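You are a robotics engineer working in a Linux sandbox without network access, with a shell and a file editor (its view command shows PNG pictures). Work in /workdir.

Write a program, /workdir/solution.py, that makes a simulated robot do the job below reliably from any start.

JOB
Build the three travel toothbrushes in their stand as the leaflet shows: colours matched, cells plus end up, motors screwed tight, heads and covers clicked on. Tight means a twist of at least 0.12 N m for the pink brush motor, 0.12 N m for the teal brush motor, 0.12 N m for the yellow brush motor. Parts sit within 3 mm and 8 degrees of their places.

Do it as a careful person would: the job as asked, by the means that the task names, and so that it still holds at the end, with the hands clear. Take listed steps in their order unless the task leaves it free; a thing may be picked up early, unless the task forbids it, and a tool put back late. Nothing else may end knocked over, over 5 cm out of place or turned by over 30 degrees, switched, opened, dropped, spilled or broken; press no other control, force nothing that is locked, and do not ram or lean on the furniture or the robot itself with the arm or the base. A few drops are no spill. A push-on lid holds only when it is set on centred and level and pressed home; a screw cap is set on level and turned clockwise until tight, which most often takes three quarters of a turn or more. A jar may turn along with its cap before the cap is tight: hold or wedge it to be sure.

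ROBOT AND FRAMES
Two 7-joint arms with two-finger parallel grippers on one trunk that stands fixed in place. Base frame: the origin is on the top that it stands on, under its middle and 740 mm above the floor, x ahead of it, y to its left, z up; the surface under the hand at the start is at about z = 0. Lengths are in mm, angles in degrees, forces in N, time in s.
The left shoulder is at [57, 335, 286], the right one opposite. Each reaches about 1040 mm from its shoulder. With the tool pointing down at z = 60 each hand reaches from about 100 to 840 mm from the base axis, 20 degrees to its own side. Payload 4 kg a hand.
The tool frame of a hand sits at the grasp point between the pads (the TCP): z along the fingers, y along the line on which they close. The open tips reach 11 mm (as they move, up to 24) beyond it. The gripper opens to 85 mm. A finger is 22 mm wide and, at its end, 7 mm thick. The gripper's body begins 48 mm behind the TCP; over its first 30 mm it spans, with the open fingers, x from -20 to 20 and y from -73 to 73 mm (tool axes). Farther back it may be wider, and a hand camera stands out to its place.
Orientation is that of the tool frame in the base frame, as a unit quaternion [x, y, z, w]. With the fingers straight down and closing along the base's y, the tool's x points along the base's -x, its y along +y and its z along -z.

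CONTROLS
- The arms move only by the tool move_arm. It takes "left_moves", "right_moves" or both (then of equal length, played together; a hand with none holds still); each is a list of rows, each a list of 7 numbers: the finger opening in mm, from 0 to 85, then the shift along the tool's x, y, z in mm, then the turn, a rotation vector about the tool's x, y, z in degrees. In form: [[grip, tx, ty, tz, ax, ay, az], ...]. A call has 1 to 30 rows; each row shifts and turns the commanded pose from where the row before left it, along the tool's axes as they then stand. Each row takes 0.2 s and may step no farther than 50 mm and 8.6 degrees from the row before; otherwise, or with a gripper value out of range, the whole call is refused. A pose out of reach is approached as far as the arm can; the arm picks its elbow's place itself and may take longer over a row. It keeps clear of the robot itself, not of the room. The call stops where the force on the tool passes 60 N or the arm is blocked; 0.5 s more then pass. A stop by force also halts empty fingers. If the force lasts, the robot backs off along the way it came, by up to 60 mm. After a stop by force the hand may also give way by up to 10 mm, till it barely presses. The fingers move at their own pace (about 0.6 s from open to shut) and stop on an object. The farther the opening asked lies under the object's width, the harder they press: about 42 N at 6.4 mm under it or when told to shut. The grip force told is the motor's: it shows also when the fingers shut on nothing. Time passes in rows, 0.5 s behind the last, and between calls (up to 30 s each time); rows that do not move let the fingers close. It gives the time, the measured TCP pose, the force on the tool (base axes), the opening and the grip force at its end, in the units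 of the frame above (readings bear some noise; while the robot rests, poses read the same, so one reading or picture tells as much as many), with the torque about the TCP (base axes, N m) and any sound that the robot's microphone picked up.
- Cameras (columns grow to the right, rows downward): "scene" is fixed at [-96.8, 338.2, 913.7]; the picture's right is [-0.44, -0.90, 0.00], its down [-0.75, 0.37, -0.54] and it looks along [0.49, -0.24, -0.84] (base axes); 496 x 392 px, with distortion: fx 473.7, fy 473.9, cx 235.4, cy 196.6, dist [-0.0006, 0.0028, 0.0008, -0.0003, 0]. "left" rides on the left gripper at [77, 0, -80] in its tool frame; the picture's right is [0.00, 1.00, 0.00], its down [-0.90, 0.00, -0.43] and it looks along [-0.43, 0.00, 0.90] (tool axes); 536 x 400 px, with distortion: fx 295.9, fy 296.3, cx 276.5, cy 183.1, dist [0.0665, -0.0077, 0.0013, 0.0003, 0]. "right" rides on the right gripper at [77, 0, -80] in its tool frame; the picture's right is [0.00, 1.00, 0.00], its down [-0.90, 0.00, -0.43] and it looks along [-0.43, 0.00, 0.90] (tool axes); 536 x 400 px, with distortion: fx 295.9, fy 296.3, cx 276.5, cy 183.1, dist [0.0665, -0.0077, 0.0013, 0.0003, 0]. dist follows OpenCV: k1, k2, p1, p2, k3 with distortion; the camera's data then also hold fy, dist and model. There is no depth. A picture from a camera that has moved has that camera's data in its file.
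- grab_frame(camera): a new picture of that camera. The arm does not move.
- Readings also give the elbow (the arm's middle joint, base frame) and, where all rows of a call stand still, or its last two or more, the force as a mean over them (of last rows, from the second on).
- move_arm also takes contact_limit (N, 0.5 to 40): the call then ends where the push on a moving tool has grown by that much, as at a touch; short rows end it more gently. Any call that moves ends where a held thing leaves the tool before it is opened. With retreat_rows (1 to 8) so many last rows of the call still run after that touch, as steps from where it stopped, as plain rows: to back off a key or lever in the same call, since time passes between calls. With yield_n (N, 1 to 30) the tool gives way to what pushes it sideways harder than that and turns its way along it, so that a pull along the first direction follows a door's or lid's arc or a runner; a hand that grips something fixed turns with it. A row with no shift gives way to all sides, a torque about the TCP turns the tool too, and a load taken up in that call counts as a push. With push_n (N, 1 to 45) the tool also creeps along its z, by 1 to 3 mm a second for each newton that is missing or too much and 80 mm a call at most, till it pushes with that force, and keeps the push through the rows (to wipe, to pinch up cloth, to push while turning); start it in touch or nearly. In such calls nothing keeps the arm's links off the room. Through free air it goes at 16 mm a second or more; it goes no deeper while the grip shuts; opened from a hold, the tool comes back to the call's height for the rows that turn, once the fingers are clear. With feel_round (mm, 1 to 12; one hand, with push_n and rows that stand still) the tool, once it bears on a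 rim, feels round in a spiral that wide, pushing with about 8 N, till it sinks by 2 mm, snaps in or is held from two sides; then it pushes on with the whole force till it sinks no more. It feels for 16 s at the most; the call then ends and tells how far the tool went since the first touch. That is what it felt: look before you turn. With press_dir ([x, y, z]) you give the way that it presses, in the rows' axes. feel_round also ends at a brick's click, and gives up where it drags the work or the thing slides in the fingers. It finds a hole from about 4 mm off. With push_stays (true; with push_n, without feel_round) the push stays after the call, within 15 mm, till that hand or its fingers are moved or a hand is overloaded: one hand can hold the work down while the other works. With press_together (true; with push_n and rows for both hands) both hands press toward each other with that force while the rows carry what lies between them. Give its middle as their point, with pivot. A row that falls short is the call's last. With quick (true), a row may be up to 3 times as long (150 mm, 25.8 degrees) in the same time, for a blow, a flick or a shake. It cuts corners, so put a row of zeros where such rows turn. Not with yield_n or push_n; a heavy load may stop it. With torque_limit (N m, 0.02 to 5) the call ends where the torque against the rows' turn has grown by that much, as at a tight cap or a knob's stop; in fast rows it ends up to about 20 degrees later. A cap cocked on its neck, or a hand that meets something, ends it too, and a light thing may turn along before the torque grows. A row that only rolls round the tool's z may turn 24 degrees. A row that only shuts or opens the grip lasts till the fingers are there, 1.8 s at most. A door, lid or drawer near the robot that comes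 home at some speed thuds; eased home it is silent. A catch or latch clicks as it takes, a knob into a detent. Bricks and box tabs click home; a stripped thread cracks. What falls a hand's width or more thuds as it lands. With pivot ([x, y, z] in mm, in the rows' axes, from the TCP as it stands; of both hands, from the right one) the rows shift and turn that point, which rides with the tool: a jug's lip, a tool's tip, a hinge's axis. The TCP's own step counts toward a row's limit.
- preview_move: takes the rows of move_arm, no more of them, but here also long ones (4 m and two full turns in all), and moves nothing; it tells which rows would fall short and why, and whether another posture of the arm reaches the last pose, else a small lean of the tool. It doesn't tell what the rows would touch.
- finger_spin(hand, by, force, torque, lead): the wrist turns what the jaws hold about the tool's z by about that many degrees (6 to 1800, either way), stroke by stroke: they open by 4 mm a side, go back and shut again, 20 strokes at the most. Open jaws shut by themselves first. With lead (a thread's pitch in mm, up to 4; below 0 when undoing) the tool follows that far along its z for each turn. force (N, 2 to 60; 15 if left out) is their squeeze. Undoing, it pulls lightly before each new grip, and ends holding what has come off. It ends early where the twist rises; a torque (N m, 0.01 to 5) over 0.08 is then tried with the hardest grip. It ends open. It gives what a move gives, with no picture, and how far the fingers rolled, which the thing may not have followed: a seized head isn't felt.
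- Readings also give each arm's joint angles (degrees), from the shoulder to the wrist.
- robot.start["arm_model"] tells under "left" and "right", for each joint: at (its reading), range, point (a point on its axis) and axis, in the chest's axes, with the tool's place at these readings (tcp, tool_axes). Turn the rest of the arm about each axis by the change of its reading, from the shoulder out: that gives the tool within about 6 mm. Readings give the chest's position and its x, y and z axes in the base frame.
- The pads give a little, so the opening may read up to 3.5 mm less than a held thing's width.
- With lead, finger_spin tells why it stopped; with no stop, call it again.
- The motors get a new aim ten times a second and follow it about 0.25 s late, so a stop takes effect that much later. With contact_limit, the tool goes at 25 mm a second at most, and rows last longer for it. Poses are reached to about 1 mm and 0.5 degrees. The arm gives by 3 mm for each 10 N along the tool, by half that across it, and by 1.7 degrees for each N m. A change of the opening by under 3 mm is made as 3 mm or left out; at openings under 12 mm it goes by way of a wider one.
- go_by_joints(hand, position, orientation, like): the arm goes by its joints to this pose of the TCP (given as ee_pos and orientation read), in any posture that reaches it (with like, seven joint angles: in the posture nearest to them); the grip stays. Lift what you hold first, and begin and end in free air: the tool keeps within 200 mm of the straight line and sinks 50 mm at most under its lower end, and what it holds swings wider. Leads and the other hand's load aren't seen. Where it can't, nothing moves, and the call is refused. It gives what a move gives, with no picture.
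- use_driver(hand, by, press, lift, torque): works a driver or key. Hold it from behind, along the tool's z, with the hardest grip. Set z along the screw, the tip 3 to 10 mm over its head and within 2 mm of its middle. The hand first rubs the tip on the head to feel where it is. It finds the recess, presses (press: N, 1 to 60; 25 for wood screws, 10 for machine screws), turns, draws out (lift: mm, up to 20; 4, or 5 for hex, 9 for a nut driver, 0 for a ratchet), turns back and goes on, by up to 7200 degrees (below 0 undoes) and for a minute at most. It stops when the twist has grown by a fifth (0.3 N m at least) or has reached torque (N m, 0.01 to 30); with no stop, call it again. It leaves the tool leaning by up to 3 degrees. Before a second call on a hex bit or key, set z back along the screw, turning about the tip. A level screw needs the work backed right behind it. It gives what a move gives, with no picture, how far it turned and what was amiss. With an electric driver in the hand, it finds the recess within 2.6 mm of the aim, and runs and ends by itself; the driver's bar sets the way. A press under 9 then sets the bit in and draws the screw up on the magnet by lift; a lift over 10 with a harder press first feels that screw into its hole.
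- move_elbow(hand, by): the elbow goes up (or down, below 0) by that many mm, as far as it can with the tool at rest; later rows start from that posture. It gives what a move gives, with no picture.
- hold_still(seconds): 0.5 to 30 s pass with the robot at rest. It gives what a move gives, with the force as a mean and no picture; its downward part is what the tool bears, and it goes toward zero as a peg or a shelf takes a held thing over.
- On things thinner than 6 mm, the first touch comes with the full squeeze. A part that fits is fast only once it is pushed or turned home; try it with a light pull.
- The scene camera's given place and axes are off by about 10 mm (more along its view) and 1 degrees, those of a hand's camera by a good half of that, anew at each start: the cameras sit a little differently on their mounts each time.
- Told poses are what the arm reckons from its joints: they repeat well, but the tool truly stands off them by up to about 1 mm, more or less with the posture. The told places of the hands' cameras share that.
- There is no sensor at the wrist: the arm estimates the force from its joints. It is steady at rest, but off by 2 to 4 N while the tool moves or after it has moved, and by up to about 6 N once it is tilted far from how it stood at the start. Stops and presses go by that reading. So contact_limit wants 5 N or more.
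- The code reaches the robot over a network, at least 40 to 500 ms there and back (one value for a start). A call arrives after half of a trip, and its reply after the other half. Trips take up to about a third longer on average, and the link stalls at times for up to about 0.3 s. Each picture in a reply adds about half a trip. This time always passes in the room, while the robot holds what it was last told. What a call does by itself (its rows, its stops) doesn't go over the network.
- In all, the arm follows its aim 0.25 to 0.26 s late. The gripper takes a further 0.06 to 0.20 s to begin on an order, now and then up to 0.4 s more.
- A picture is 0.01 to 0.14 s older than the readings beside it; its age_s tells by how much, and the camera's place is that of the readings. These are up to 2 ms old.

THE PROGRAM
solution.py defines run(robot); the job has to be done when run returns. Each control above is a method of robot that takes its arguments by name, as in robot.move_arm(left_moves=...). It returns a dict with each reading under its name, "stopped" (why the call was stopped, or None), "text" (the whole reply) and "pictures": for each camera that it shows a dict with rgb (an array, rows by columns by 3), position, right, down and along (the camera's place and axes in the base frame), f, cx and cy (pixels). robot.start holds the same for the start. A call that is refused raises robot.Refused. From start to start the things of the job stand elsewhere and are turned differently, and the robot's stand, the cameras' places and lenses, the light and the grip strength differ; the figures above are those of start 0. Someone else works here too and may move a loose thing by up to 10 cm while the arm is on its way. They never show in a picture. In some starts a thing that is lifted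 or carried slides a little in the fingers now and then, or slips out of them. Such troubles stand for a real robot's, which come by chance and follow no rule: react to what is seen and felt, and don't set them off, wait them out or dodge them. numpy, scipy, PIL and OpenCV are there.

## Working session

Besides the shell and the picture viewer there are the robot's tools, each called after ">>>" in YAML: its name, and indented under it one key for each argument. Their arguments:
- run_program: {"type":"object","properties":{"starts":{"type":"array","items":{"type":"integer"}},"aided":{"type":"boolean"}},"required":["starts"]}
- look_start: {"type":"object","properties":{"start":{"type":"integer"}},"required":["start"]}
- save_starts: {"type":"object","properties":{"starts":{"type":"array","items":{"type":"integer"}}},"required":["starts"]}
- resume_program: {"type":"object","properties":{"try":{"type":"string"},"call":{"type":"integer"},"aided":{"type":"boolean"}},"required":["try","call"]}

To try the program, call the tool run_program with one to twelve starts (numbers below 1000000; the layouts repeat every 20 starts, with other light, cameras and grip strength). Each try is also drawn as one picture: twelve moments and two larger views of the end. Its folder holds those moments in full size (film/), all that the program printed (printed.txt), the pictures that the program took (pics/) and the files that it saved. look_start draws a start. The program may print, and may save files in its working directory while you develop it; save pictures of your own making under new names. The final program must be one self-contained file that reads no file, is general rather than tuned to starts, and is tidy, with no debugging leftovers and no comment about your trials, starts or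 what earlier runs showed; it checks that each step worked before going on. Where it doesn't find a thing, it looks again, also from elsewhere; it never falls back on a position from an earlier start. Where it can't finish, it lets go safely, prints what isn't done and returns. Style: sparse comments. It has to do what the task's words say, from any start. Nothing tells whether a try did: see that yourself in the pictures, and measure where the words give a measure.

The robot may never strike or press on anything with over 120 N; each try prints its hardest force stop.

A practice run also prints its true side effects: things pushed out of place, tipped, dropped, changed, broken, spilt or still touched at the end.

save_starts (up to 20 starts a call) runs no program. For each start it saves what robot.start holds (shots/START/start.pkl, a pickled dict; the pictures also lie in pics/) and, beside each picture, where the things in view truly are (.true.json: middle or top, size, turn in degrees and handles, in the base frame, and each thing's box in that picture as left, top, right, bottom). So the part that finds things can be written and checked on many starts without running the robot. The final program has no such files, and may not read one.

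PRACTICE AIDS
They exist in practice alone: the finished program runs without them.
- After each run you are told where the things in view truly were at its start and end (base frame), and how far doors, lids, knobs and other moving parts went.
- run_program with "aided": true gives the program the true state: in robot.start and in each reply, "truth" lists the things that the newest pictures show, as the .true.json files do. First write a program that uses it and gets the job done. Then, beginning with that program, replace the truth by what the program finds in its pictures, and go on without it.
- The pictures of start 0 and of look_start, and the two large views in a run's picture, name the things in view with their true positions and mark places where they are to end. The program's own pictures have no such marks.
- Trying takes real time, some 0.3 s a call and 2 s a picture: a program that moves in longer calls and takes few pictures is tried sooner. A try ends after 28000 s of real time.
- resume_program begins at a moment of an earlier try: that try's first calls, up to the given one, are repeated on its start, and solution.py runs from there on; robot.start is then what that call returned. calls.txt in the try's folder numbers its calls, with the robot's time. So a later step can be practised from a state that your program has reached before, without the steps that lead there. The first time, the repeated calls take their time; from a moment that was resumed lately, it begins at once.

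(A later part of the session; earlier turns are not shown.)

```bash
cd /workdir && cat dev/final.sh && cat dev/build.sh && wc -l src/*.py && cat src/i_work.py
```

```text
#!/bin/bash
cd /workdir; cat src/[a-z]*.py | grep -v '# dev$' > solution.py; python3 -m py_compile solution.py
python3 - <<'PY'
import ast,collections,re
src=open('/workdir/solution.py').read(); t=ast.parse(src)
print(len(src.splitlines()),'lines; long:',[(i+1,len(l)) for i,l in enumerate(src.splitlines()) if len(l)>120])
loads=collections.Counter([n.id for n in ast.walk(t) if isinstance(n,ast.Name) and isinstance(n.ctx,ast.Load)]+[n.attr for n in ast.walk(t) if isinstance(n,ast.Attribute) and isinstance(n.ctx,ast.Load)])
defs={n.name for n in ast.walk(t) if isinstance(n,(ast.FunctionDef,ast.ClassDef))}|{n.attr for n in ast.walk(t) if isinstance(n,ast.Attribute) and isinstance(n.ctx,ast.Store)}|{x.id for n in t.body if isinstance(n,ast.Assign) for x in ast.walk(n) if isinstance(x,ast.Name) and isinstance(x.ctx,ast.Store)}
print('unused:',sorted(d for d in defs if not loads[d] and not d.startswith('__')))
import builtins
glob={n.name for n in t.body if isinstance(n,(ast.FunctionDef,ast.ClassDef))}|{x.id for n in t.body if isinstance(n,ast.Assign) for x in ast.walk(n) if isinstance(x,ast.Name) and isinstance(x.ctx,ast.Store)}|{(a.asname or a.name) for n in t.body if isinstance(n,(ast.Import,ast.ImportFrom)) for a in n.names}|set(dir(builtins))
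tops=[n for n in t.body if isinstance(n,ast.FunctionDef)]+[m for n in t.body if isinstance(n,ast.ClassDef) for m in n.body if isinstance(m,ast.FunctionDef)]
for f in tops:
    st={n.id for n in ast.walk(f) if isinstance(n,ast.Name) and isinstance(n.ctx,ast.Store)}|{a.arg for a in ast.walk(f) if isinstance(a,ast.arg)}|{n.name for n in ast.walk(f) if isinstance(n,(ast.FunctionDef,ast.ExceptHandler)) and n is not f and n.name}
    ld={n.id for n in ast.walk(f) if isinstance(n,ast.Name) and isinstance(n.ctx,ast.Load)}
    if st-ld-{'_','self'}: print('  unused local',f.name,st-ld-{'_','self'})
    if ld-st-glob: print('  UNDEFINED',f.name,ld-st-glob)
PY
#!/bin/bash
# usage: build.sh "args of dev_run"
cd /workdir; (cat src/[a-z]*.py dev/hooks.py; echo "def run(robot): dev_run(robot, $1)") > solution.py; python3 -m py_compile solution.py
    85 src/a_geom.py
   123 src/b_view.py
   215 src/c_fit.py
    90 src/d_kin.py
    77 src/e_body.py
   382 src/f_find.py
   406 src/g_arm.py
   158 src/h_job.py
   529 src/i_work.py
  2065 total


# ---------------------------------------------------------------- taking hold

# grip: where the fingers take a part, from its lower end; depth: how far their tips reach past that;
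# opening, squeeze: their width before and at the grip. Then heights above the table: entry, where the
# part's lower end meets the brush; inside, where it is surely past that; seat, where it belongs; home,
# the highest that pictures may show it there; and clear, which the fingertips must stay above.
# A head is taken low, so that the pads end below its bristles and can't catch on their back.
Hold = namedtuple("Hold", "grip depth opening squeeze entry inside seat home clear")
HOLDS = {
    "handle": Hold(37.5, 10, 42, 20.0, 24, 16, 4, 6.6, 25.5),
    "cell": Hold(43.0, 8, 28, 9.0, 62, 52, 8, 10.6, 63.5),
    "ring": Hold(2.0, 4, 38, 23.0, 62, 56, 48, 50.6, 0),
    "motor": Hold(26.0, 10, 42, 19.0, 66, 59.5, 52, 53.3, 0),
    "head": Hold(14.0, 10, 36, 5.0, 115, 112.5, 100, 104, 0),
    "cover": Hold(62.0, 10, 40, 22.5, 168, 108, 92.5, 95.5, 0),
}
# How to take a part: the arm, its posture above the part, the hand's pose, and whether that hold fits the brush.
Plan = namedtuple("Plan", "cost arm posture pose fits")
YAWS = np.arange(0, 360, 15.0)
NUDGES = ((0, 0), (0, 0), (1.3, 0), (-1.3, 0), (0, 1.1), (0, -1.1), (2.6, 0), (-2.6, 0))


def tip_height(p, R, width):
    """The height of the fingertips' lowest corner."""
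    return p[..., 2] + tip_reach(width) * R[..., 2, 2] - abs(R[..., 2, :2]) @ (11, width / 2 + 8)


def flat_on(part, floor):
    return part.kind == "ring" and part.base[2] < floor + 4


def grasps(part, floor, any_way):
    """Poses in which the fingers take a part, and what speaks against each.

    Unless any_way, only those that can stand it on a brush.
    """
    hold, grips, sides = HOLDS[part.kind], [HOLDS[part.kind].grip], [0]
    if flat_on(part, floor):
        R, sides = [hand_frame(yaw) for yaw in YAWS], [0, -6, 6]
    elif part.lying:
        askew = (0, -12, 12) if any_way else (0,)
        R = [turn(part.axis, roll) @ hand_frame(bearing(way * part.axis) + skew, lean)
             for way, lean, skew, roll in itertools.product((1, -1), range(-60, 46, 15), askew, askew)]
        grips = part.shape.middle * np.array([1, 0.6, 1.4]) if any_way else grips
    else:
        upward = part.axis * np.sign(part.axis[2])
        tilt = turn(np.cross(UP, upward), angle(UP, upward) * (angle(UP, upward) > 6))
        R = [tilt @ hand_frame(yaw, lean) for yaw in YAWS for lean in (-30, -15, 0, 15, 30, 45, 60)]
        grips = grips if part.axis[2] > 0 else [max(12, part.shape.length - 55)]
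    k, grip, side = lattice(range(len(R)), grips, sides).T
    R = np.array(R)[k.astype(int)]
    p = part.base + np.outer(grip, part.axis) + side[:, None] * R[:, :, 0]
    p += (hold.depth - tip_reach(hold.squeeze)) * R[:, :, 2]
    support = max(floor, part.base[2] + 2 if part.kind == "head" and not part.lying else 0)
    lowest = np.minimum(tip_height(p, R, hold.squeeze), tip_height(p, R, hold.opening))
    p[:, 2] += np.maximum(support + 1.5 - lowest, 0)
    cost = (np.degrees(np.arccos(-R[:, 2, 2])) / 40) ** 2 + (abs(side) + abs(grip - grips[0])) / 6
    cost += 8 * part.lying * (abs(R[:, 2, 1]) + abs(R[:, :, 1] @ part.axis))
    lean = upright_lean(part.axis @ R)
    if any_way:
        cant_stand, cant_lie = abs(lean + 6) > 56, abs(lean) > 142
        cost += 3 * cant_stand + 5 * cant_lie
    keep = any_way | (abs(lean) < 62)
    return p[keep], R[keep], cost[keep]


def upright_lean(axis):
    """The hand's lean at which an axis, given in the tool's frame, points up."""
    return np.degrees(np.arctan2(-axis[..., 0], -axis[..., 2]))


def holdings(load, part):
    """Poses in which a hand's load takes the place of a part."""
    lean = upright_lean(load.axis)
    if part.lying:
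        R = np.array([hand_frame(bearing(way * part.axis), lean - 90 * way) for way in (1, -1)])
    else:
        R = np.array([hand_frame(yaw, lean + 180 * (part.axis[2] < 0)) for yaw in YAWS])
    return part.base - R @ load.base, R


def release_height(load):
    """How low the hand can bring the lower end of its load on a brush."""
    hold = HOLDS[load.kind]
    R = hand_frame(0, upright_lean(load.axis))
    return max(hold.seat, hold.clear - tip_height(-R @ load.base, R, hold.squeeze))


def in_hand(part, p, R):
    return part.moved(-p @ R, R.T)


# ---------------------------------------------------------------- the job

class Job(Scout):
    setbacks = 0  # in the step at hand; the more there are, the more the choice of a hold is varied

    def seatings(self, arm, load, brush, near):
        """Postures above a brush from which the load can go down onto it, best first."""
        hold, low = HOLDS[load.kind], release_height(load)
        R = np.array([hand_frame(yaw, upright_lean(load.axis)) for yaw in YAWS])
        return arm.options(brush.point(low) - R @ load.base, R, np.zeros(len(R)), near, pull=0.003,
                           hover=max(hold.entry + 25, self.room.headroom + 15) - low, width=hold.opening, skip=[brush])

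    def takings(self, arm, part, p, R, cost):
        floor = self.room.floor(part.middle[None])[0]
        return arm.options(p, R, cost, arm.q, hover=self.room.headroom + 15 - floor, pull=0.003,
                           width=HOLDS[part.kind].opening, skip=[part])

    def plan(self, part, brush, arms):
        """The best way for one of these arms to take a part."""
        floor, plans = self.room.floor(part.middle[None])[0], []
        for any_way in (False, True):
            p, R, cost = grasps(part, floor, any_way)
            leans = np.rint(upright_lean(part.axis @ R))
            cost += 20 if any_way else (leans / 45) ** 2 + 0.5 * (leans < 0)
            cost += max(self.setbacks - 1, 0) * np.random.default_rng(self.setbacks).random(len(p))
            for arm in arms if len(p) else ():
                best = {}
                for total, q, k in self.takings(arm, part, p, R, cost + 0.3 * (arm is not self.arm) + 12 * arm.balks):
                    best.setdefault(leans[k], (total, q, k))
                for total, q, k in list(best.values())[:4]:
                    after = [(0,)] if any_way else self.seatings(arm, in_hand(part, p[k], R[k]), brush, q)
                    plans += [Plan(total + then[0], arm, q, (p[k], R[k]), not any_way) for then in after[:1]]
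            if any(plan.cost < 20 for plan in plans):
                break
        return min(plans, key=lambda plan: plan.cost, default=Plan(np.inf, None, None, None, False))

    def refind(self, part, views):
        """The part as two close views show it, also if it has been moved; and whether it is where it was."""
        room = self.room
        room.loose.remove(part)
        seen = part.refitted(views)
        note('   refind', part.name, r1(seen.middle), r1(seen.axis, 2), round(seen.match, 2), round(seen.like, 2))  # dev
        if seen.score < 0.75:
            there = seen.score > 0.55
            found = find_parts(views, [(part.kind, part.colour)] * 3, room, part.middle, 45 if there else 150)
            found = [p for p in found if not any(map(p.overlaps, room.loose))] + [seen] * bool(there)
            if not found:
                raise Trouble(f"the {part.name} isn't where it was")
            seen = max(found, key=lambda p: p.score)
            note('   found', r1(seen.middle), r1(seen.axis, 2), round(seen.match, 2), round(seen.like, 2))  # dev
        room.loose.append(seen)
        return seen, norm(seen.middle - part.middle) < 15 and angle(seen.axis, part.axis) < 30

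    def fetch(self, kind, brush):
        """Takes the next part for a brush, so that it can be set on."""
        room, wanted, in_way = self.room, part_for(kind, brush), []
        for _ in range(8):
            if not any((p.kind, p.colour) == wanted for p in room.loose):
                self.look_again()
            choice, in_way = in_way or [p for p in room.loose if (p.kind, p.colour) == wanted], []
            if not choice:
                raise Trouble(f"no {kind} for the {brush.name} is to be seen")
            plan, part = min(((self.plan(p, brush, self.arms), p) for p in choice), key=lambda pair: pair[0].cost)
            note('  plan', part.name, plan.arm and plan.arm.side, round(plan.cost, 1), plan.fits)  # dev
            arm = self.use(plan.arm or min(self.arms, key=lambda a: abs(norm(a.chain.shoulder - part.middle) - 550)))
            arm.jaws(HOLDS[part.kind].opening)
            slant = (28, 45, 15)[max(self.setbacks - 1, 0) % 3]
            part, still = self.refind(part, arm.inspect(part.middle, [part], near=plan.posture, slant=slant))
            if not still:
                continue
            plan = self.plan(part, brush, [arm])
            if plan.arm:
                self.pick(part, plan.posture, *plan.pose)
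                if plan.fits and (part.kind, part.colour) == wanted:
                    return
                self.set_down(brush)
            elif not self.within_reach(part, brush, room.loose):
                in_way = self.blockers(part, brush)
                if not in_way:
                    self.shove(part, brush)
        raise Trouble(f"no good hold on the {kind} was found")

    def within_reach(self, part, brush, loose):
        """Whether a part could be taken if these were the loose parts."""
        loose, self.room.loose = self.room.loose, loose
        arm = self.plan(part, brush, self.arms).arm
        self.room.loose = loose
        return arm is not None

    def blockers(self, part, brush):
        """The neighbours that can be moved away and so would free a part."""
        loose = self.room.loose
        return [other for other in loose if 0 < norm(other.middle - part.middle) < 100
                and (other.lying or other.kind in STEPS[:2]) and self.within_reach(other, brush, loose)
                and self.within_reach(part, brush, [p for p in loose if p is not other])]

    def shoves(self, part, brush):
        """Ways to push a lying part lengthwise to where it can be taken: (arm, posture, pose, push, the part there)."""
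        room, body = self.room, part.spheres()
        things, others = room.spheres(self.arm, [part]), [p for p in room.loose if p is not part]

        def squeeze(shift):
            return min((cdist(body[:, :3] + shift, things[:, :3]) - body[:, 3:] - things[:, 3]).min(), 0)

        for far, way in itertools.product(range(30, 181, 25), (1, -1)):
            ahead = way * unit(at(part.axis, 0))
            there, push = part.moved((far - 10) * ahead, np.eye(3)), (far + 8) * ahead
            if (min(squeeze(s * ahead) for s in range(5, far + 1, 5)) < squeeze(0) - 4
                    or not self.within_reach(there, brush, others)):
                continue
            yaws, leans, sides = lattice(YAWS[::6], range(-30, 46, 15), (0, -6, 6)).T
            R = np.array([hand_frame(bearing(ahead) + yaw, lean) for yaw, lean in zip(yaws, leans)])
            end = part.base + (way < 0) * part.shape.length * part.axis
            p = end - 17 * ahead + np.outer(sides, np.cross(UP, ahead)) - tip_reach(0) * R[:, :, 2]
            p[:, 2] += max(part.middle[2] - 3.5, 3) - tip_height(p, R, 0)
            for arm in self.arms:
                clear = np.all([arm.hand_gaps(p + s * push, R, 1, [part])[0] > 0 for s in np.linspace(0, 1, 12)], 0)
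                cost = abs(leans) / 20 + abs(sides) / 3 + 100 * ~clear
                for _, q, k in arm.options(p, R, cost, arm.q, hover=room.headroom + 15, width=1)[:20]:
                    after, good = arm.shifted(q[None], push - (room.headroom + 15) * UP)
                    if clear[k] and good[0] and arm.link_gaps(after)[0] > 0:
                        yield arm, q, (p[k], R[k]), push, there

    def shove(self, part, brush):
        """Pushes a part out from beside whatever keeps the fingers from it."""
        for arm, q, (p, R), push, there in self.shoves(part, brush) if part.lying else ():
            note('   shove', arm.side, r1(p), r1(push))  # dev
            self.use(arm).jaws(0.0)
            arm.travel(q)
            arm.slide(p + 35 * UP, R, rest=0)
            if arm.feel(p, limit=8):
                raise Trouble(f"the fingers met something beside the {part.name}")
            arm.feel(p + push, limit=10)
            self.room.loose[self.room.loose.index(part)] = there
            arm.slide(arm.aim[0] - 4 * unit(push), rest=0)
            return arm.rise()
        raise Trouble(f"the {part.name} is out of the hands' reach")

    def pick(self, part, q, p, R):
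        arm, hold = self.arm, HOLDS[part.kind]
        arm.travel(q)
        arm.slide(at(p, p[2] + max(part.spheres()[:, 2].max() + 25 - tip_height(p, R, hold.opening), 20)), R, rest=0)
        if arm.feel(p, limit=8):
            raise Trouble(f"the fingers met something beside the {part.name}")
        arm.settle(p)
        seen = part.fitted([arm.look([part])], 1, 5)
        note('   at grasp', r1(seen.middle - part.middle), round(seen.match, 2), round(seen.like, 2), 'lean', r1(upright_lean(part.axis @ R)))  # dev
        if seen.score < 0.3:
            raise Trouble(f"the {part.name} isn't between the fingers")
        if flat_on(part, self.room.floor(part.middle[None])[0]):
            arm.slide(arm.aim[0] - 2.5 * UP)
        arm.jaws(hold.squeeze)
        note('   width', arm.width, arm.readings[arm.side + '_gripper_force'])  # dev
        if not max(hold.squeeze + 0.9, 2 * part.shape.cones[0][1] - 4.5) < arm.width < 2 * part.shape.radius + 2:
            raise Trouble(f"the fingers missed the {part.name}")
        self.room.loose.remove(part)
        arm.load = in_hand(part, arm.p, arm.R)
        arm.load.base[1], arm.load.axis = 0, unit(arm.load.axis * (1, 0, 1))
        arm.sighted = arm.sight_load()
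        arm.slide(arm.aim[0] + 14 * UP, step=4, rest=0)
        arm.rise()

    def let_go(self):
        arm = self.arm
        kind, arm.load = arm.load.kind, None
        arm.jaws(HOLDS[kind].opening)
        arm.rise()

    def set_down(self, brush):
        """Puts the load on a free spot, so that it can be taken the right way from there."""
        arm, room, load = self.arm, self.room, self.arm.load
        spots = lattice(np.arange(240, 601, 40), np.arange(-280, 281, 40), [20])
        things = room.spheres(arm)
        free = (cdist(spots, things[:, :3]) - things[:, 3]).min(1)
        handy = at((430, 0.3 * arm.chain.shoulder[1]), 20)
        spots = spots[np.argsort(4 * ramp(free, 130, 50) + norm(spots - handy) / 200)]
        shape = load.shape
        rests = [(UP, shape.middle), (-UP, shape.length - shape.middle)]
        rests += [(axis, shape.radius) for axis in heading(YAWS[::2]) if load.kind != "ring"]
        choices = []
        for spot in spots[:12]:
            for axis, rest in rests:
                part = Part(load.kind, load.colour, at(spot, rest + 0.3) - shape.middle * axis, axis)
                p, R = holdings(load, part)
                p[:, 2] += np.maximum(1 - tip_height(p, R, arm.grip), 0)
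                for cost, q, k in self.takings(arm, part, p, R, 10 * (R[:, 2, 2] > -0.45))[:1]:
                    choices.append((cost + min(self.plan(part, brush, [arm]).cost, 50), q, p[k], R[k]))
            if any(choice[0] < 10 for choice in choices):
                break
        if not choices:
            raise Trouble(f"there is no place to put the {load.name} down")
        _, q, p, R = min(choices, key=lambda choice: choice[0])
        note('   set down', round(_, 1), r1(p))  # dev
        arm.travel(q)
        arm.slide(at(p, arm.aim[0][2]), R, rest=0)
        arm.feel(p - 2 * UP)
        arm.ease()
        room.loose.append(load.moved(arm.p, arm.R))
        self.let_go()

    def locate(self, brush, doubt=None, **how):
        """Measures where a brush stands, also if the stand has been moved; gives the views."""
        room, side_on = self.room, doubt not in (None, "cell")
        if side_on:
            how = dict(ranges=(190, 250), slant=48)
        for _ in range(3):
            views = self.arm.inspect(brush.point(0.75 * brush.top[2]) if side_on else brush.top, [brush], **how)
            if brush.measure(views, doubt):
                return views
            for view in views:
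                view.block(room.fixtures, view.hulls)
            score, stand = find_stand(views, room.stand.middle, 130)
            if score > 0.25:
                room.put_stand(stand)
        raise Trouble(f"the {brush.name} isn't to be seen")

    def examine(self, kind, brush):
        """Looks whether a part is on a brush, and notes how high it sits."""
        self.use(self.willing()[0])
        brush.heights.setdefault(kind, HOLDS[kind].seat)
        height = brush.gauge(self.locate(brush, doubt=kind), kind)
        self.truth(None, brush)  # dev
        if height is None:
            del brush.heights[kind]
        else:
            brush.heights[kind] = max(height, HOLDS[kind].seat)
        return height is not None

    def seating(self, brush):
        found = self.seatings(self.arm, self.arm.load, brush, self.arm.q)
        if not found:
            raise Balk(f"the {self.arm.load.name} can't be brought to the {brush.name}")
        return [option[1] for option in found]

    def insert(self, brush):
        """Lowers the load onto the brush; where it bears on a rim, looks again and tries beside it."""
        arm, kind = self.arm, self.arm.load.kind
        hold = HOLDS[kind]
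        for attempt, nudge in enumerate(NUDGES):
            if attempt < 2:
                arm.rise()
                self.locate(brush, near=self.seating(brush)[0])
                arm.travel(*self.seating(brush))
                arm.slide(*arm.pose_for(brush.point(hold.entry + 22), brush.axis), rest=1)
                arm.check_load(adjust=attempt > 0 or kind == "cover")
            ahead = unit(np.cross(arm.R[:, 1], UP))
            start = brush.point(hold.entry + 5) + nudge[0] * ahead + nudge[1] * arm.R[:, 1]
            arm.slide(*arm.pose_for(start, brush.axis), step=6, rest=1)
            arm.settle(start, arm.load.base)
            arm.look(at_load=True)  # dev
            self.truth(arm.load, brush)  # dev
            arm.feel(arm.aim[0] - (hold.entry + 5 - release_height(arm.load)) * brush.axis, step=2.5)
            if kind == "head":
                self.bear_down(14)
            height = arm.load.moved(arm.p, arm.R).base[2]
            note('   insert', kind, nudge, 'height', round(height, 1), r1(arm.force))  # dev
            if height < hold.inside:
                brush.heights[kind] = hold.seat
                return
            arm.ease()
            arm.slide(arm.aim[0] + (hold.entry + 8 - height) * brush.axis, step=5, rest=0)
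        raise Trouble(f"the {arm.load.name} doesn't go in")

    def bear_down(self, force, step=4.0):
        """Pushes down, harder step by step, up to a force or until something snaps in.

        The arm gives outward under the push, so it aims a little inward.
        """
        arm = self.arm
        place = arm.p
        down = 0.15 * unit(at(arm.chain.shoulder - place, 0)) - UP
        for _ in range(12):
            if arm.snapped or arm.force[2] > force - 2:
                break
            push = min(0.4 * (force - arm.force[2]), step)
            arm.slide(arm.aim[0] + 0.7 * at(place - arm.p, 0) + push * down, step=2.5)
            note('   push', r1(arm.p), r1(arm.force))  # dev

    def above(self, brush, height, width, rolls=(0,)):
        """Brings an upright hand over a brush.

        Gives its pose with the fingertips at a height, and the first of these rolls that it has room for there.
        """
        R = np.array([hand_frame(yaw) for yaw in YAWS])
        p, hover = brush.point(height + tip_reach(width)), brush.top[2] + 20 - height
        hand = dict(width=max(width, 1), skip=[brush])
        for roll, arm in itertools.product(rolls, self.willing()):
            found = arm.options(np.tile(p, (len(R), 1)), R, np.zeros(len(R)), arm.q, hover, pull=0.002, **hand)
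            if found:
                down, _ = arm.shifted(np.array([option[1] for option in found]), -hover * UP)
                for _, q, k in itertools.compress(found, arm.can_roll(down, roll, **hand)):
                    self.use(arm).jaws(width)
                    arm.travel(q)
                    return p, R[k], roll
        raise Trouble(f"no hand can get over the {brush.name}")

    def press(self, brush):
        """Pushes the brush's top part home with the shut fingertips."""
        p, R, _ = self.above(brush, brush.top[2] + 6, 0.0)
        arm = self.arm
        arm.snapped = False
        arm.slide(p, R, step=10, rest=1)
        arm.settle(p)
        if arm.slide(arm.aim[0] - 15 * UP, step=2.5, contact_limit=7):
            self.bear_down(48)
        arm.ease()
        arm.rise()
        arm.jaws(HOLDS["cover"].opening)

    def straddle(self, kind, brush, height, rolls):
        """Lowers the open fingers round the brush's top part; gives the hand's pose and the steps of a roll."""
        p, R, roll = self.above(brush, height, HOLDS[kind].opening, rolls)
        self.arm.slide(at(p, self.arm.aim[0][2]), R, rest=0)
        if self.arm.feel(p, limit=8):
            raise Trouble(f"the fingers met something beside the {kind}")
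        return p, R, np.array([[0, 0, 0, 0, 0, 9.0]] * (roll // 9))

    def centre(self, brush):
        """Pinches a cover that stands on the motor's cap, from one side after another, so that it drops over it."""
        hold = HOLDS["cover"]
        p, _, stroke = self.straddle("cover", brush, brush.top[2] - 32, rolls=(90, 45))
        for steps in (stroke, -stroke, []):
            self.arm.settle(p)
            self.arm.jaws(hold.squeeze)
            self.arm.jaws(hold.opening)
            self.arm.play(steps)
        self.arm.rise()

    def screw(self, brush):
        """Turns the motor a full turn further than its thread is long.

        The hand presses down meanwhile, so that the handle slips in its socket only well past tight.
        It rolls slowly, as the elbow would swing out otherwise.
        """
        hold = HOLDS["motor"]
        p, R, stroke = self.straddle("motor", brush, hold.seat + 20, rolls=(180, 90, 45))
        arm = self.arm
        for _ in range(round(3 * 360 / stroke.sum())):
            arm.settle(p)
            arm.jaws(hold.squeeze)
            if not 22 < arm.width < 28:
                raise Trouble("the fingers missed the motor")
            arm.snapped = False
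            self.bear_down(20, step=8)
            height = arm.p[2]  # dev
            q = arm.q  # dev
            try:
                arm.play(np.vstack([stroke, np.zeros(6)]))
            except Balk:
                arm.jaws(hold.opening)
                arm.slide(p, R)
                raise
            note('   stroke', r1(q, 0), r1(arm.q, 0), 'links', r1(arm.link_gaps(np.array([q, arm.q]))), 'sunk', r1(height - arm.p[2], 2), r1(arm.force), r1(arm.moment[2], 2))  # dev
            arm.ease()
            arm.jaws(hold.opening)
            arm.play(-stroke)
        arm.rise()

    def fit_on(self, kind, brush, again):
        """One part onto one brush, made fast and checked."""
        hold, fast = HOLDS[kind], kind in STEPS[:3]
        if not (again and self.examine(kind, brush)):
            self.fetch(kind, brush)
            self.arm.snapped = False
            self.insert(brush)
            if kind == "head":
                self.bear_down(48)
            fast |= kind != "motor" and self.arm.snapped
            self.arm.ease()
            self.let_go()
            self.examine(kind, brush)
        for attempt in range(4):
            if kind not in brush.heights:
                raise Trouble("it isn't on the brush")
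            if brush.heights[kind] < hold.home and (fast or attempt > 1):
                brush.heights[kind] = hold.seat
                return
            if kind == "motor":
                self.screw(brush)
            elif kind == "cover" and brush.heights[kind] > hold.home:
                self.centre(brush)
            else:
                self.press(brush)
            fast |= kind == "motor" or self.arm.snapped
            self.examine(kind, brush)
        raise Trouble("it doesn't go home")

    def recover(self, brush):
        arm = self.arm
        arm.ease()
        if arm.load is None:
            arm.jaws(min(max(arm.grip, arm.width + 10 * (arm.width > arm.grip + 1)), 85))
        arm.rise()
        if arm.load is not None:
            self.set_down(brush)

    def build(self, kind, brush):
        for arm in self.arms:
            arm.balks = 0
        for self.setbacks in range(7):
            try:
                if self.setbacks:
                    self.recover(brush)
                return self.fit_on(kind, brush, again=self.setbacks > 0)
            except self.mishaps as trouble:
                self.arm.balks += isinstance(trouble, Balk)
                print(f"{brush.name}, {kind}: {trouble}")
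                note(traceback.format_exc() if not isinstance(trouble, Trouble) else '')  # dev
        raise Trouble(f"the {kind} of the {brush.name} isn't in place")

    def withdraw(self):
        """Puts down what is still held and takes both hands out of the way."""
        for arm in sorted(self.arms, key=lambda a: a is not self.arm):
            self.room.busy = arm
            try:
                if self.room.brushes:
                    self.recover(self.room.brushes[0])
                arm.park()
            except self.mishaps as trouble:
                print(f"The {arm.side} arm stays where it is: {trouble}")


def run(robot):
    job, done = Job(robot), []
    try:
        job.prepare()
        job.checkpoint()  # dev
        for kind, brush in itertools.product(STEPS, job.room.brushes):
            job.build(kind, brush)
            done.append((kind, brush.colour))
        print("All three toothbrushes are built.")
    except job.mishaps as trouble:
        left = [f"{colour} {kind}" for kind, colour in itertools.product(STEPS, COLOURS) if (kind, colour) not in done]
        print(f"Stopped, as {trouble}. Not done: {', '.join(left)}.")
    job.withdraw()
```

```bash
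cd /workdir && cat src/g_arm.py
```

```text
# ---------------------------------------------------------------- the room and the arms in it

class Room:
    """All that is known to stand around the robot; the hands travel above headroom, which is high at first."""

    def __init__(self):
        self.fixtures = mast()
        self.walls = []
        self.headroom = 310.0
        self.stand = self.busy = None
        self.boards, self.loose, self.brushes, self.arms = [], [], [], []

    def floor(self, points):
        z = np.zeros(len(points))
        for board in self.boards:
            z[board.under(points)] = Board.top
        z[self.stand.under(points)] = DECK
        return z

    def put_stand(self, stand):
        self.stand = stand
        for brush in self.brushes:
            brush.base, brush.axis = at(stand.socket(brush.colour), 0), UP

    def tall(self, arm, skip=()):
        """Spheres round what may stand in the way of an arm or its view: all but the stand and the boards.

        The busy arm counts as parked, as it will be when the other one moves.
        """
        others = [other.spheres(PARKED if other is self.busy else None) for other in self.arms if other is not arm]
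        parts = [part.spheres() for part in self.loose + self.brushes if part not in skip]
        return np.vstack([self.fixtures] + others + parts)

    def spheres(self, arm, skip=()):
        pegs = [rod(at(peg, 8), at(peg, 15), 10.5) for board in self.boards for peg in board.pegs
                if all(norm((peg - part.base)[:2]) > 12 for part in skip)]
        flat = [thing.spheres() for thing in self.boards + [self.stand] if thing]
        return np.vstack([self.tall(arm, skip), arm.column] + pegs + flat)


class Arm:
    """One arm: its readings, the pose that it was last told, and ways to move it safely."""

    def __init__(self, robot, side, room, readings):
        self.robot, self.side, self.room, self.readings = robot, side, room, readings
        self.chain = Chain(robot.start, side)
        self.column = rod(at(self.chain.shoulder, 0), self.chain.shoulder, LINK)
        self.mount = np.zeros(6)
        self.load, self.sighted = None, None
        self.snapped, self.balks = False, 0
        self.rng = np.random.default_rng(0)
        self.grip = min(85.0, self.width)
        self.aim = self.p, self.R

    p = property(lambda self: np.array(self.readings[self.side + "_ee_pos"]))
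    R = property(lambda self: Rotation.from_quat(self.readings[self.side + "_orientation"]).as_matrix())
    q = property(lambda self: np.array(self.readings[self.side + "_joint angles"]))
    width = property(lambda self: self.readings[self.side + "_grip_width"])
    force = property(lambda self: np.array(self.readings[self.side + "_contact_force"]))
    moment = property(lambda self: np.array(self.readings[self.side + "_moment"]))  # dev

    def spheres(self, q=None):
        q = np.array([self.q if q is None else q])
        _, _, p, R = self.chain.forward(q)
        hand = p + np.array([(0, 0, 0), (0, 30, -60), (0, -30, -60), (50, 0, -90), (45, 0, -140)]) @ R[0].T
        return np.vstack([self.column, balls(link_points(self.chain, q), LINK), balls(hand, 58.0)])

    def note(self, reply, may_stop=False):
        self.readings.update(reply)
        self.snapped |= "snap" in reply["text"]
        short = "out of reach" in reply["text"]
        if reply["stopped"] or short:
            self.aim = self.p, self.R
        if self.load is not None and "left the tool" in reply["text"]:
            self.load = None
            raise Trouble("the part slipped out of the fingers")
        if reply["stopped"] and not may_stop:
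            raise Balk(f"the {self.side} arm was stopped: {reply['stopped']}")
        if short:
            raise Balk(f"the {self.side} arm fell short")
        return bool(reply["stopped"])

    # ---- short moves

    def play(self, steps, **limits):
        """Runs steps (shift, turn) in the tool's axes; tells whether one of the limits ended them."""
        for k in range(0, len(steps), 30):
            rows = [[float(self.grip)] + [float(v) for v in step] for step in steps[k:k + 30]]
            reply = self.robot.move_arm(**{self.side + "_moves": rows}, **limits)
            for row in rows:
                p, R = self.aim
                self.aim = p + R @ row[1:4], R @ Rotation.from_rotvec(row[4:], degrees=True).as_matrix()
            if self.note(reply, may_stop=bool(limits)):
                return True
        return False

    def slide(self, p, R=None, step=16.0, rest=2, **limits):
        p0, R0 = self.aim
        swing = Rotation.from_matrix(R0.T @ (R0 if R is None else R)).as_rotvec(degrees=True)
        n = int(max(norm(p - p0) / step, norm(swing) / 7)) + 1
        steps = [np.r_[(p - p0) @ R0 @ turn(swing, norm(swing) * k / n), swing] / n for k in range(n)]
        return self.play(steps + [np.zeros(6)] * rest, **limits)

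    def jaws(self, width):
        if width != self.grip:
            self.grip = width
            self.play([np.zeros(6)] * 2)

    def pose_for(self, point, axis):
        """The pose next to the aim in which the load's lower end is at a point, along an axis."""
        R = self.aim[1]
        now = R @ self.load.axis
        R = turn(np.cross(now, axis), angle(now, axis)) @ R
        return point - R @ self.load.base, R

    def settle(self, point, tip=np.zeros(3)):
        """Takes out what is left between a point of the tool and its place."""
        for _ in range(3):
            miss = point - self.p - self.R @ tip
            if norm(miss) > 6:
                raise Trouble(f"the {self.side} hand doesn't get to its place")
            if norm(miss[:2]) < 0.3 and abs(miss[2]) < 0.8:
                break
            self.slide(self.aim[0] + 0.85 * miss, rest=1)

    def feel(self, p, step=5.0, limit=7):
        """Goes straight to a point; tells whether something held it up. A short push tells a touch from noise."""
        while self.slide(p, step=step, rest=1, contact_limit=limit):
            here, left = self.p, p - self.aim[0]
            if norm(left) < 1.5:
                break
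            push = min(3.0, norm(left))
            self.slide(self.aim[0] + push * unit(left), step=2)
            note('   felt', r1(here), r1(self.p - here), r1(self.force))  # dev
            if (self.p - here) @ unit(left) < 0.6 * push:
                return True
        return False

    def ease(self):
        """Takes the push off what the hand bears on."""
        self.slide(self.p + 0.5 * UP, step=3, rest=1)

    def rise(self):
        """Straight up, until the hand and its load are above the things near it."""
        heights = np.arange(0, 250, 10.0)
        p, R = self.aim
        gap, low = self.hand_gaps(p + np.outer(heights, UP), np.tile(R, (len(heights), 1, 1)))
        free = np.minimum(gap, low - self.room.headroom)
        if free[0] < 6:
            self.slide(p + heights[np.minimum(free, 12).argmax()] * UP, step=18, rest=0)

    # ---- clearances and postures

    def hand_gaps(self, p, R, width=None, skip=(), most=40.0):
        """With a width, the gaps of the bare hand opened that far; else of the hand as it is."""
        return hand_gaps(p, R, width or self.width, None if width else self.load,
                         self.room.spheres(self, skip), self.room.walls, most)

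    def link_gaps(self, q):
        points = link_points(self.chain, q)
        spheres = self.room.tall(self)
        spheres = spheres[spheres[:, 2] + spheres[:, 3] > points[..., 2].min() - LINK - 40]
        gaps = [(cdist(points[:, k], spheres[:, :3]) - spheres[:, 3]).min(1) - 8 for k in range(points.shape[1])]
        gaps += [offset - (points @ normal).max(1) for normal, offset in self.room.walls]
        return np.min(gaps + [points[..., 2].min(1) - 30], 0) - LINK

    def shifted(self, q, shift):
        """The postures that these become when the tool goes straight by a shift, and whether it can."""
        _, _, p, R = self.chain.forward(q)
        for share in np.linspace(0, 1, int(np.max(norm(shift)) / 50) + 2)[1:]:
            q, good = self.chain.follow(q, p + share * shift, R, rounds=2)
        return q, good & (self.chain.slack(q) > 3) & (q[:, 5] > 8)

    def can_roll(self, q, roll, **hand):
        """Whether there is room in these postures to roll the tool by an angle."""
        _, _, p, R = self.chain.forward(q)
        free = np.ones(len(q), bool)
        for _ in range(roll // 15):
            R = R @ turn(UP, 15)
            q, good = self.chain.follow(q, p, R, rounds=2)
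            free &= good & (self.chain.slack(q) > 15) & (self.link_gaps(q) > 10)
            free &= self.hand_gaps(p, R, most=5.0, **hand)[0] > 2
        return free

    def options(self, p, R, cost, near, hover=0.0, least=0.0, pull=0.006, **hand):
        """Safe postures for these poses, best first, as (cost, posture, pose's number).

        The postures are those at hover above the poses, from where the hand can come straight down.
        """
        hover = np.broadcast_to(hover, len(p))
        gap, live = np.full(len(p), 14.0), np.arange(len(p))
        for share in (0, 0.15, 0.35, 0.65, 1) if hover.any() else (0,):
            here, low = self.hand_gaps(p[live] + np.outer(share * hover[live], UP), R[live], most=14.0, **hand)
            gap[live] = np.minimum(gap[live], here)
            live = live[(gap[live] > 0) & (low > least)]
            if not len(live):
                return []
        q, k = self.chain.postures(p[live], R[live], np.arange(-75, 76, 15.0))
        good = (self.chain.slack(q) > 5) & (q[:, 5] > 12)
        q, k = q[good], live[k[good]]
        if not len(q):
            return []
        tight = np.minimum(q - self.chain.low, self.chain.high - q)
        cost = (cost[k] + 3 * (1 - gap[k] / 14) ** 2 + pull * norm(q - near) + (ramp(tight, 20, 0) ** 2).sum(1)
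                + ramp(q[:, 5], 35, 10) + ramp(q[:, 1], 5, -25) + (q[:, 2] / 90) ** 2)
        found = []
        for chunk in np.array_split(np.argsort(cost), len(q) // 250 + 1):
            above, good = self.shifted(q[chunk], np.outer(hover[k[chunk]], UP))
            links = np.minimum(self.link_gaps(q[chunk]), self.link_gaps(above))
            total = cost[chunk] + 2 * ramp(links, 45, 0) ** 2
            found += [(total[n], above[n], k[chunk[n]]) for n in np.nonzero(good & (links > 0))[0]]
            if len(found) > 200:
                break
        return sorted(found, key=lambda option: option[0])

    # ---- long moves

    def route(self, goal, winding=False):
        """Postures to go by, straight in the joints, that keep the arm and its load clear; if any are found."""
        def gaps(q):
            gap, low = self.hand_gaps(*self.chain.forward(q)[2:], most=30.0)
            return np.min([gap, low - self.room.headroom, self.link_gaps(q) + 15], 0)

        start, legs = self.q, {}
        need = min(4.0, *gaps(np.array([start, goal]))) - 1.5

        def cost(stops):
            total = 0.0
            for a, b in zip(stops, stops[1:]):
                key = a.tobytes() + b.tobytes()
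                if key not in legs:
                    gap = gaps(np.linspace(a, b, int(norm(b - a) / 2.5) + 2))
                    legs[key] = np.inf if gap.min() < need else 15 + norm(b - a) + 25 * (ramp(gap, 30, 0) ** 2).sum()
                total += legs[key]
                if total == np.inf:
                    break
            return total

        def raised(q):
            above, good = self.shifted(np.tile(q, (3, 1)), np.outer([50, 130, 260], UP))
            return [[]] + [[a] for a in above[good]]

        if winding:
            return self.detour(start, goal, cost)
        ways = [[start, goal]]
        if cost(ways[0]) > 45 + norm(goal - start):
            ends = list(itertools.product(raised(start), raised(goal)))
            ways = [[start] + a + b + [goal] for a, b in ends]
            rng = np.random.default_rng(0)
            while min(map(cost, ways)) == np.inf and len(ways) < 150:
                a, b = ends[rng.integers(len(ends))]
                via = (start + goal) / 2 + rng.uniform() * (PARKED - (start + goal) / 2) * [1, 1, 1, 1, 1, 1, 0]
                via = np.clip(via + rng.normal(0, 12, 7), self.chain.low + 8, self.chain.high - 8)
                ways.append([start] + a + [via] + b + [goal])
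        best = min(ways, key=cost)
        return best[1:] if cost(best) < np.inf else []

    def detour(self, start, goal, cost):
        """A winding way, from two trees of postures that grow at random until they meet."""
        low = np.maximum(np.min([start, goal, PARKED], 0) - 20, self.chain.low + 8)
        high = np.minimum(np.max([start, goal, PARKED], 0) + 20, self.chain.high - 8)
        trees, ways = [[[start]], [[goal]]], []
        for _ in range(1500):
            trees.reverse()
            target = self.rng.uniform(low, high)
            branch = min(trees[0], key=lambda stops: norm(stops[-1] - target))
            q = branch[-1] + min(25 / norm(target - branch[-1]), 1) * (target - branch[-1])
            if min(q[3], q[5]) < 12 or cost([branch[-1], q]) == np.inf:
                continue
            trees[0].append(branch + [q])
            rest = min(trees[1], key=lambda stops: norm(stops[-1] - q))[::-1]
            if cost([q, rest[0]]) < np.inf:
                way = (branch + [q] + rest)[::1 if branch[0] is start else -1]
                for k in range(len(way) - 2, 0, -1):
                    way = min(way, way[:k] + way[k + 1:], key=cost)
                ways.append(way)
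            if len(ways) == 12:
                break
        return min(ways, key=cost, default=[])[1:]

    def leg(self, q, splits=3):
        _, _, path, tools = self.chain.forward(np.linspace(self.q, q, 16))
        stray = norm(path - np.linspace(path[0], path[-1], 16)).max()
        if not splits or (stray < 140 and path[:, 2].min() > min(path[0, 2], path[-1, 2]) - 30):
            try:
                reply = self.robot.go_by_joints(hand=self.side, position=path[-1].tolist(), like=q.tolist(),
                                                orientation=Rotation.from_matrix(tools[-1]).as_quat().tolist())
                self.aim = path[-1], tools[-1]
                self.note(reply)
                return
            except self.robot.Refused as refusal:
                if not splits:
                    raise Balk(f"the {self.side} arm can't go there: {refusal}")
        self.leg((self.q + q) / 2, splits - 1)
        self.leg(q, splits - 1)

    def travel(self, *goals):
        """Goes to the first of these postures to which there is a clear way."""
        if abs(self.q - goals[0]).max() < 0.5:
            return
        self.rise()
        way, first = [], goals[0]
        for _ in range(4):
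            if goals and not way:
                way = self.route(goals[0])
                goals = [q for q in goals if norm(q - goals[0]) > 30]
        way = way or self.route(first, winding=True)
        if not way:
            raise Balk(f"the {self.side} arm finds no clear way")
        for q in way:
            self.leg(q)

    def park(self):
        if abs(self.q - PARKED).max() > 12:
            self.travel(PARKED)

    # ---- looking

    def look(self, skip=(), at_load=False):
        """A picture, with what hides the parts in skip (or the load) marked in it."""
        view = View(self.robot.grab_frame(camera=self.side)["pictures"][self.side], self.mount)
        view.arm = self
        view.hulls = list(self.p + finger_corners(self.width) @ self.R.T)
        if self.load is not None and not at_load:
            held = self.load.moved(self.p, self.R)
            view.hulls += [np.vstack([circle(held.base, held.axis, h, max(r0, r1) + 1, 12)[0] for h in (h0, h1)])
                           for h0, r0, h1, r1, _ in held.shape.cones]
        if at_load:
            return view
        view.robot = np.vstack([self.column] + [arm.spheres() for arm in self.room.arms if arm is not self])
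        return view.block(self.room.tall(self, skip), view.hulls)

    def look_from(self, postures, skip=()):
        self.travel(*postures)
        self.play([np.zeros(6)] * 2)
        return self.look(skip)

    def sight_load(self, swings=(0,), drops=(0,)):
        """The load's best fit to a new picture, tried as if it had swung and dropped in the fingers by so much."""
        view, load, fits = self.look(at_load=True), self.load, []
        lever = ((load.middle - 14 * UP) @ load.axis) * load.axis
        for swing, drop in itertools.product(swings, drops):
            R = turn((0, 1, 0), swing)
            shift = R @ (lever - drop * load.axis) - lever
            held = load.moved(load.middle + shift - R @ load.middle, R).moved(self.p, self.R)
            fit = Fit([view], held.shape, held.colour, held.base, held.axis, (3, 0.3, 3, 0.3, 5, 0.3), frame=self.R)
            fit.moved[:5] += np.r_[shift, 0, swing]
            fits.append((fit.match - 0.12 * bool(swing or drop), fit))
        return max(fits, key=lambda entry: entry[0])[1]

    def check_load(self, adjust):
        """Looks whether the load still sits in the fingers where it is thought to, or as it looked when taken.

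        A small difference may be the picture's fault, and is taken over only with adjust.
        """
        fit, before = self.sight_load(range(-18, 19, 6), (0, 6)), self.sighted
        sight = unit(self.load.middle - CAMERA)

        def amount(slid):
            return max(norm(np.cross(slid[:3], sight)) / 3, norm(slid[:3]) / 9, abs(slid[4]) / 8)

        slid = min(fit.moved, fit.moved - before.moved, key=amount)
        note('   load', r1(slid), 'amount', r1(amount(slid), 2), 'match', round(before.match, 2), round(fit.match, 2), fit.count, 'width', self.width)  # dev
        askew = amount(slid) > 1 or fit.match < 0.4 * before.match
        if askew or adjust:
            middle = self.load.middle + slid[:3]
            self.load.axis = turn((0, 1, 0), slid[4]) @ self.load.axis
            self.load.base = middle - self.load.shape.middle * self.load.axis
        if askew:
            raise Trouble(f"the {self.load.name} has slid in the fingers")

    def viewpoints(self, target, skip, near, ranges=(175, 240), slant=28.0, size=16.0):
        """Safe postures from which a point is in clear view, best first, with the line of sight of each."""
        rays = unit([(-0.25, 0, 1), (-0.25, 0.42, 1), (-0.25, -0.42, 1)])
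        if self.load is not None:
            held = self.load.spheres()
            clear = (norm(np.cross(held[:, None, :3] - CAMERA, rays)) - held[:, 3:]).min(0)
            rays = rays[clear >= min(size, clear.max()) - 1]
        else:
            rays = rays[:1]
        frames = np.array([hand_frame(yaw, lean) for yaw in range(0, 360, 15) for lean in (-15, 0, 15, 30, 45)])
        f, r, d = lattice(range(len(frames)), range(len(rays)), ranges).astype(int).T
        R = frames[f]
        sight = np.einsum("nkl,nl->nk", R, rays[r])
        eye = target - d[:, None] * sight
        tall = self.room.tall(self, skip)
        tall = tall[norm(tall[:, :3] - target) < max(ranges) + 60]
        offset = tall[:, :3] - target
        along = np.clip(-sight @ offset.T, 0, d[:, None])
        miss = np.sqrt(np.maximum((offset ** 2).sum(1) + along * (along + 2 * sight @ offset.T), 0)) - tall[:, 3]
        cost = (4 * ramp(miss.min(1, initial=99), size, -4) + ((np.degrees(np.arccos(-sight[:, 2])) - slant) / 22) ** 2
                + (d - ranges[0]) / 90)
        found = self.options(eye - R @ CAMERA, R, cost, near, least=self.room.headroom + 8)
        return [(c, q, sight[k]) for c, q, k in found]

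    def inspect(self, target, skip, near=None, **how):
        """Two pictures of a point from different sides, the last from close to the posture near."""
        found = self.viewpoints(target, skip, self.q if near is None else near, **how)
        if not found:
            raise Balk(f"the {self.side} hand gets no view of the place")
        _, q, sight = found[0]
        aside = sorted(found, key=lambda o: o[0] + 0.004 * norm(o[1] - q) + 5 * ramp(angle(o[2], sight), 42, 10))
        order = (found, aside) if near is None else (aside, found)
        return [self.look_from([option[1] for option in options], skip) for options in order]
```

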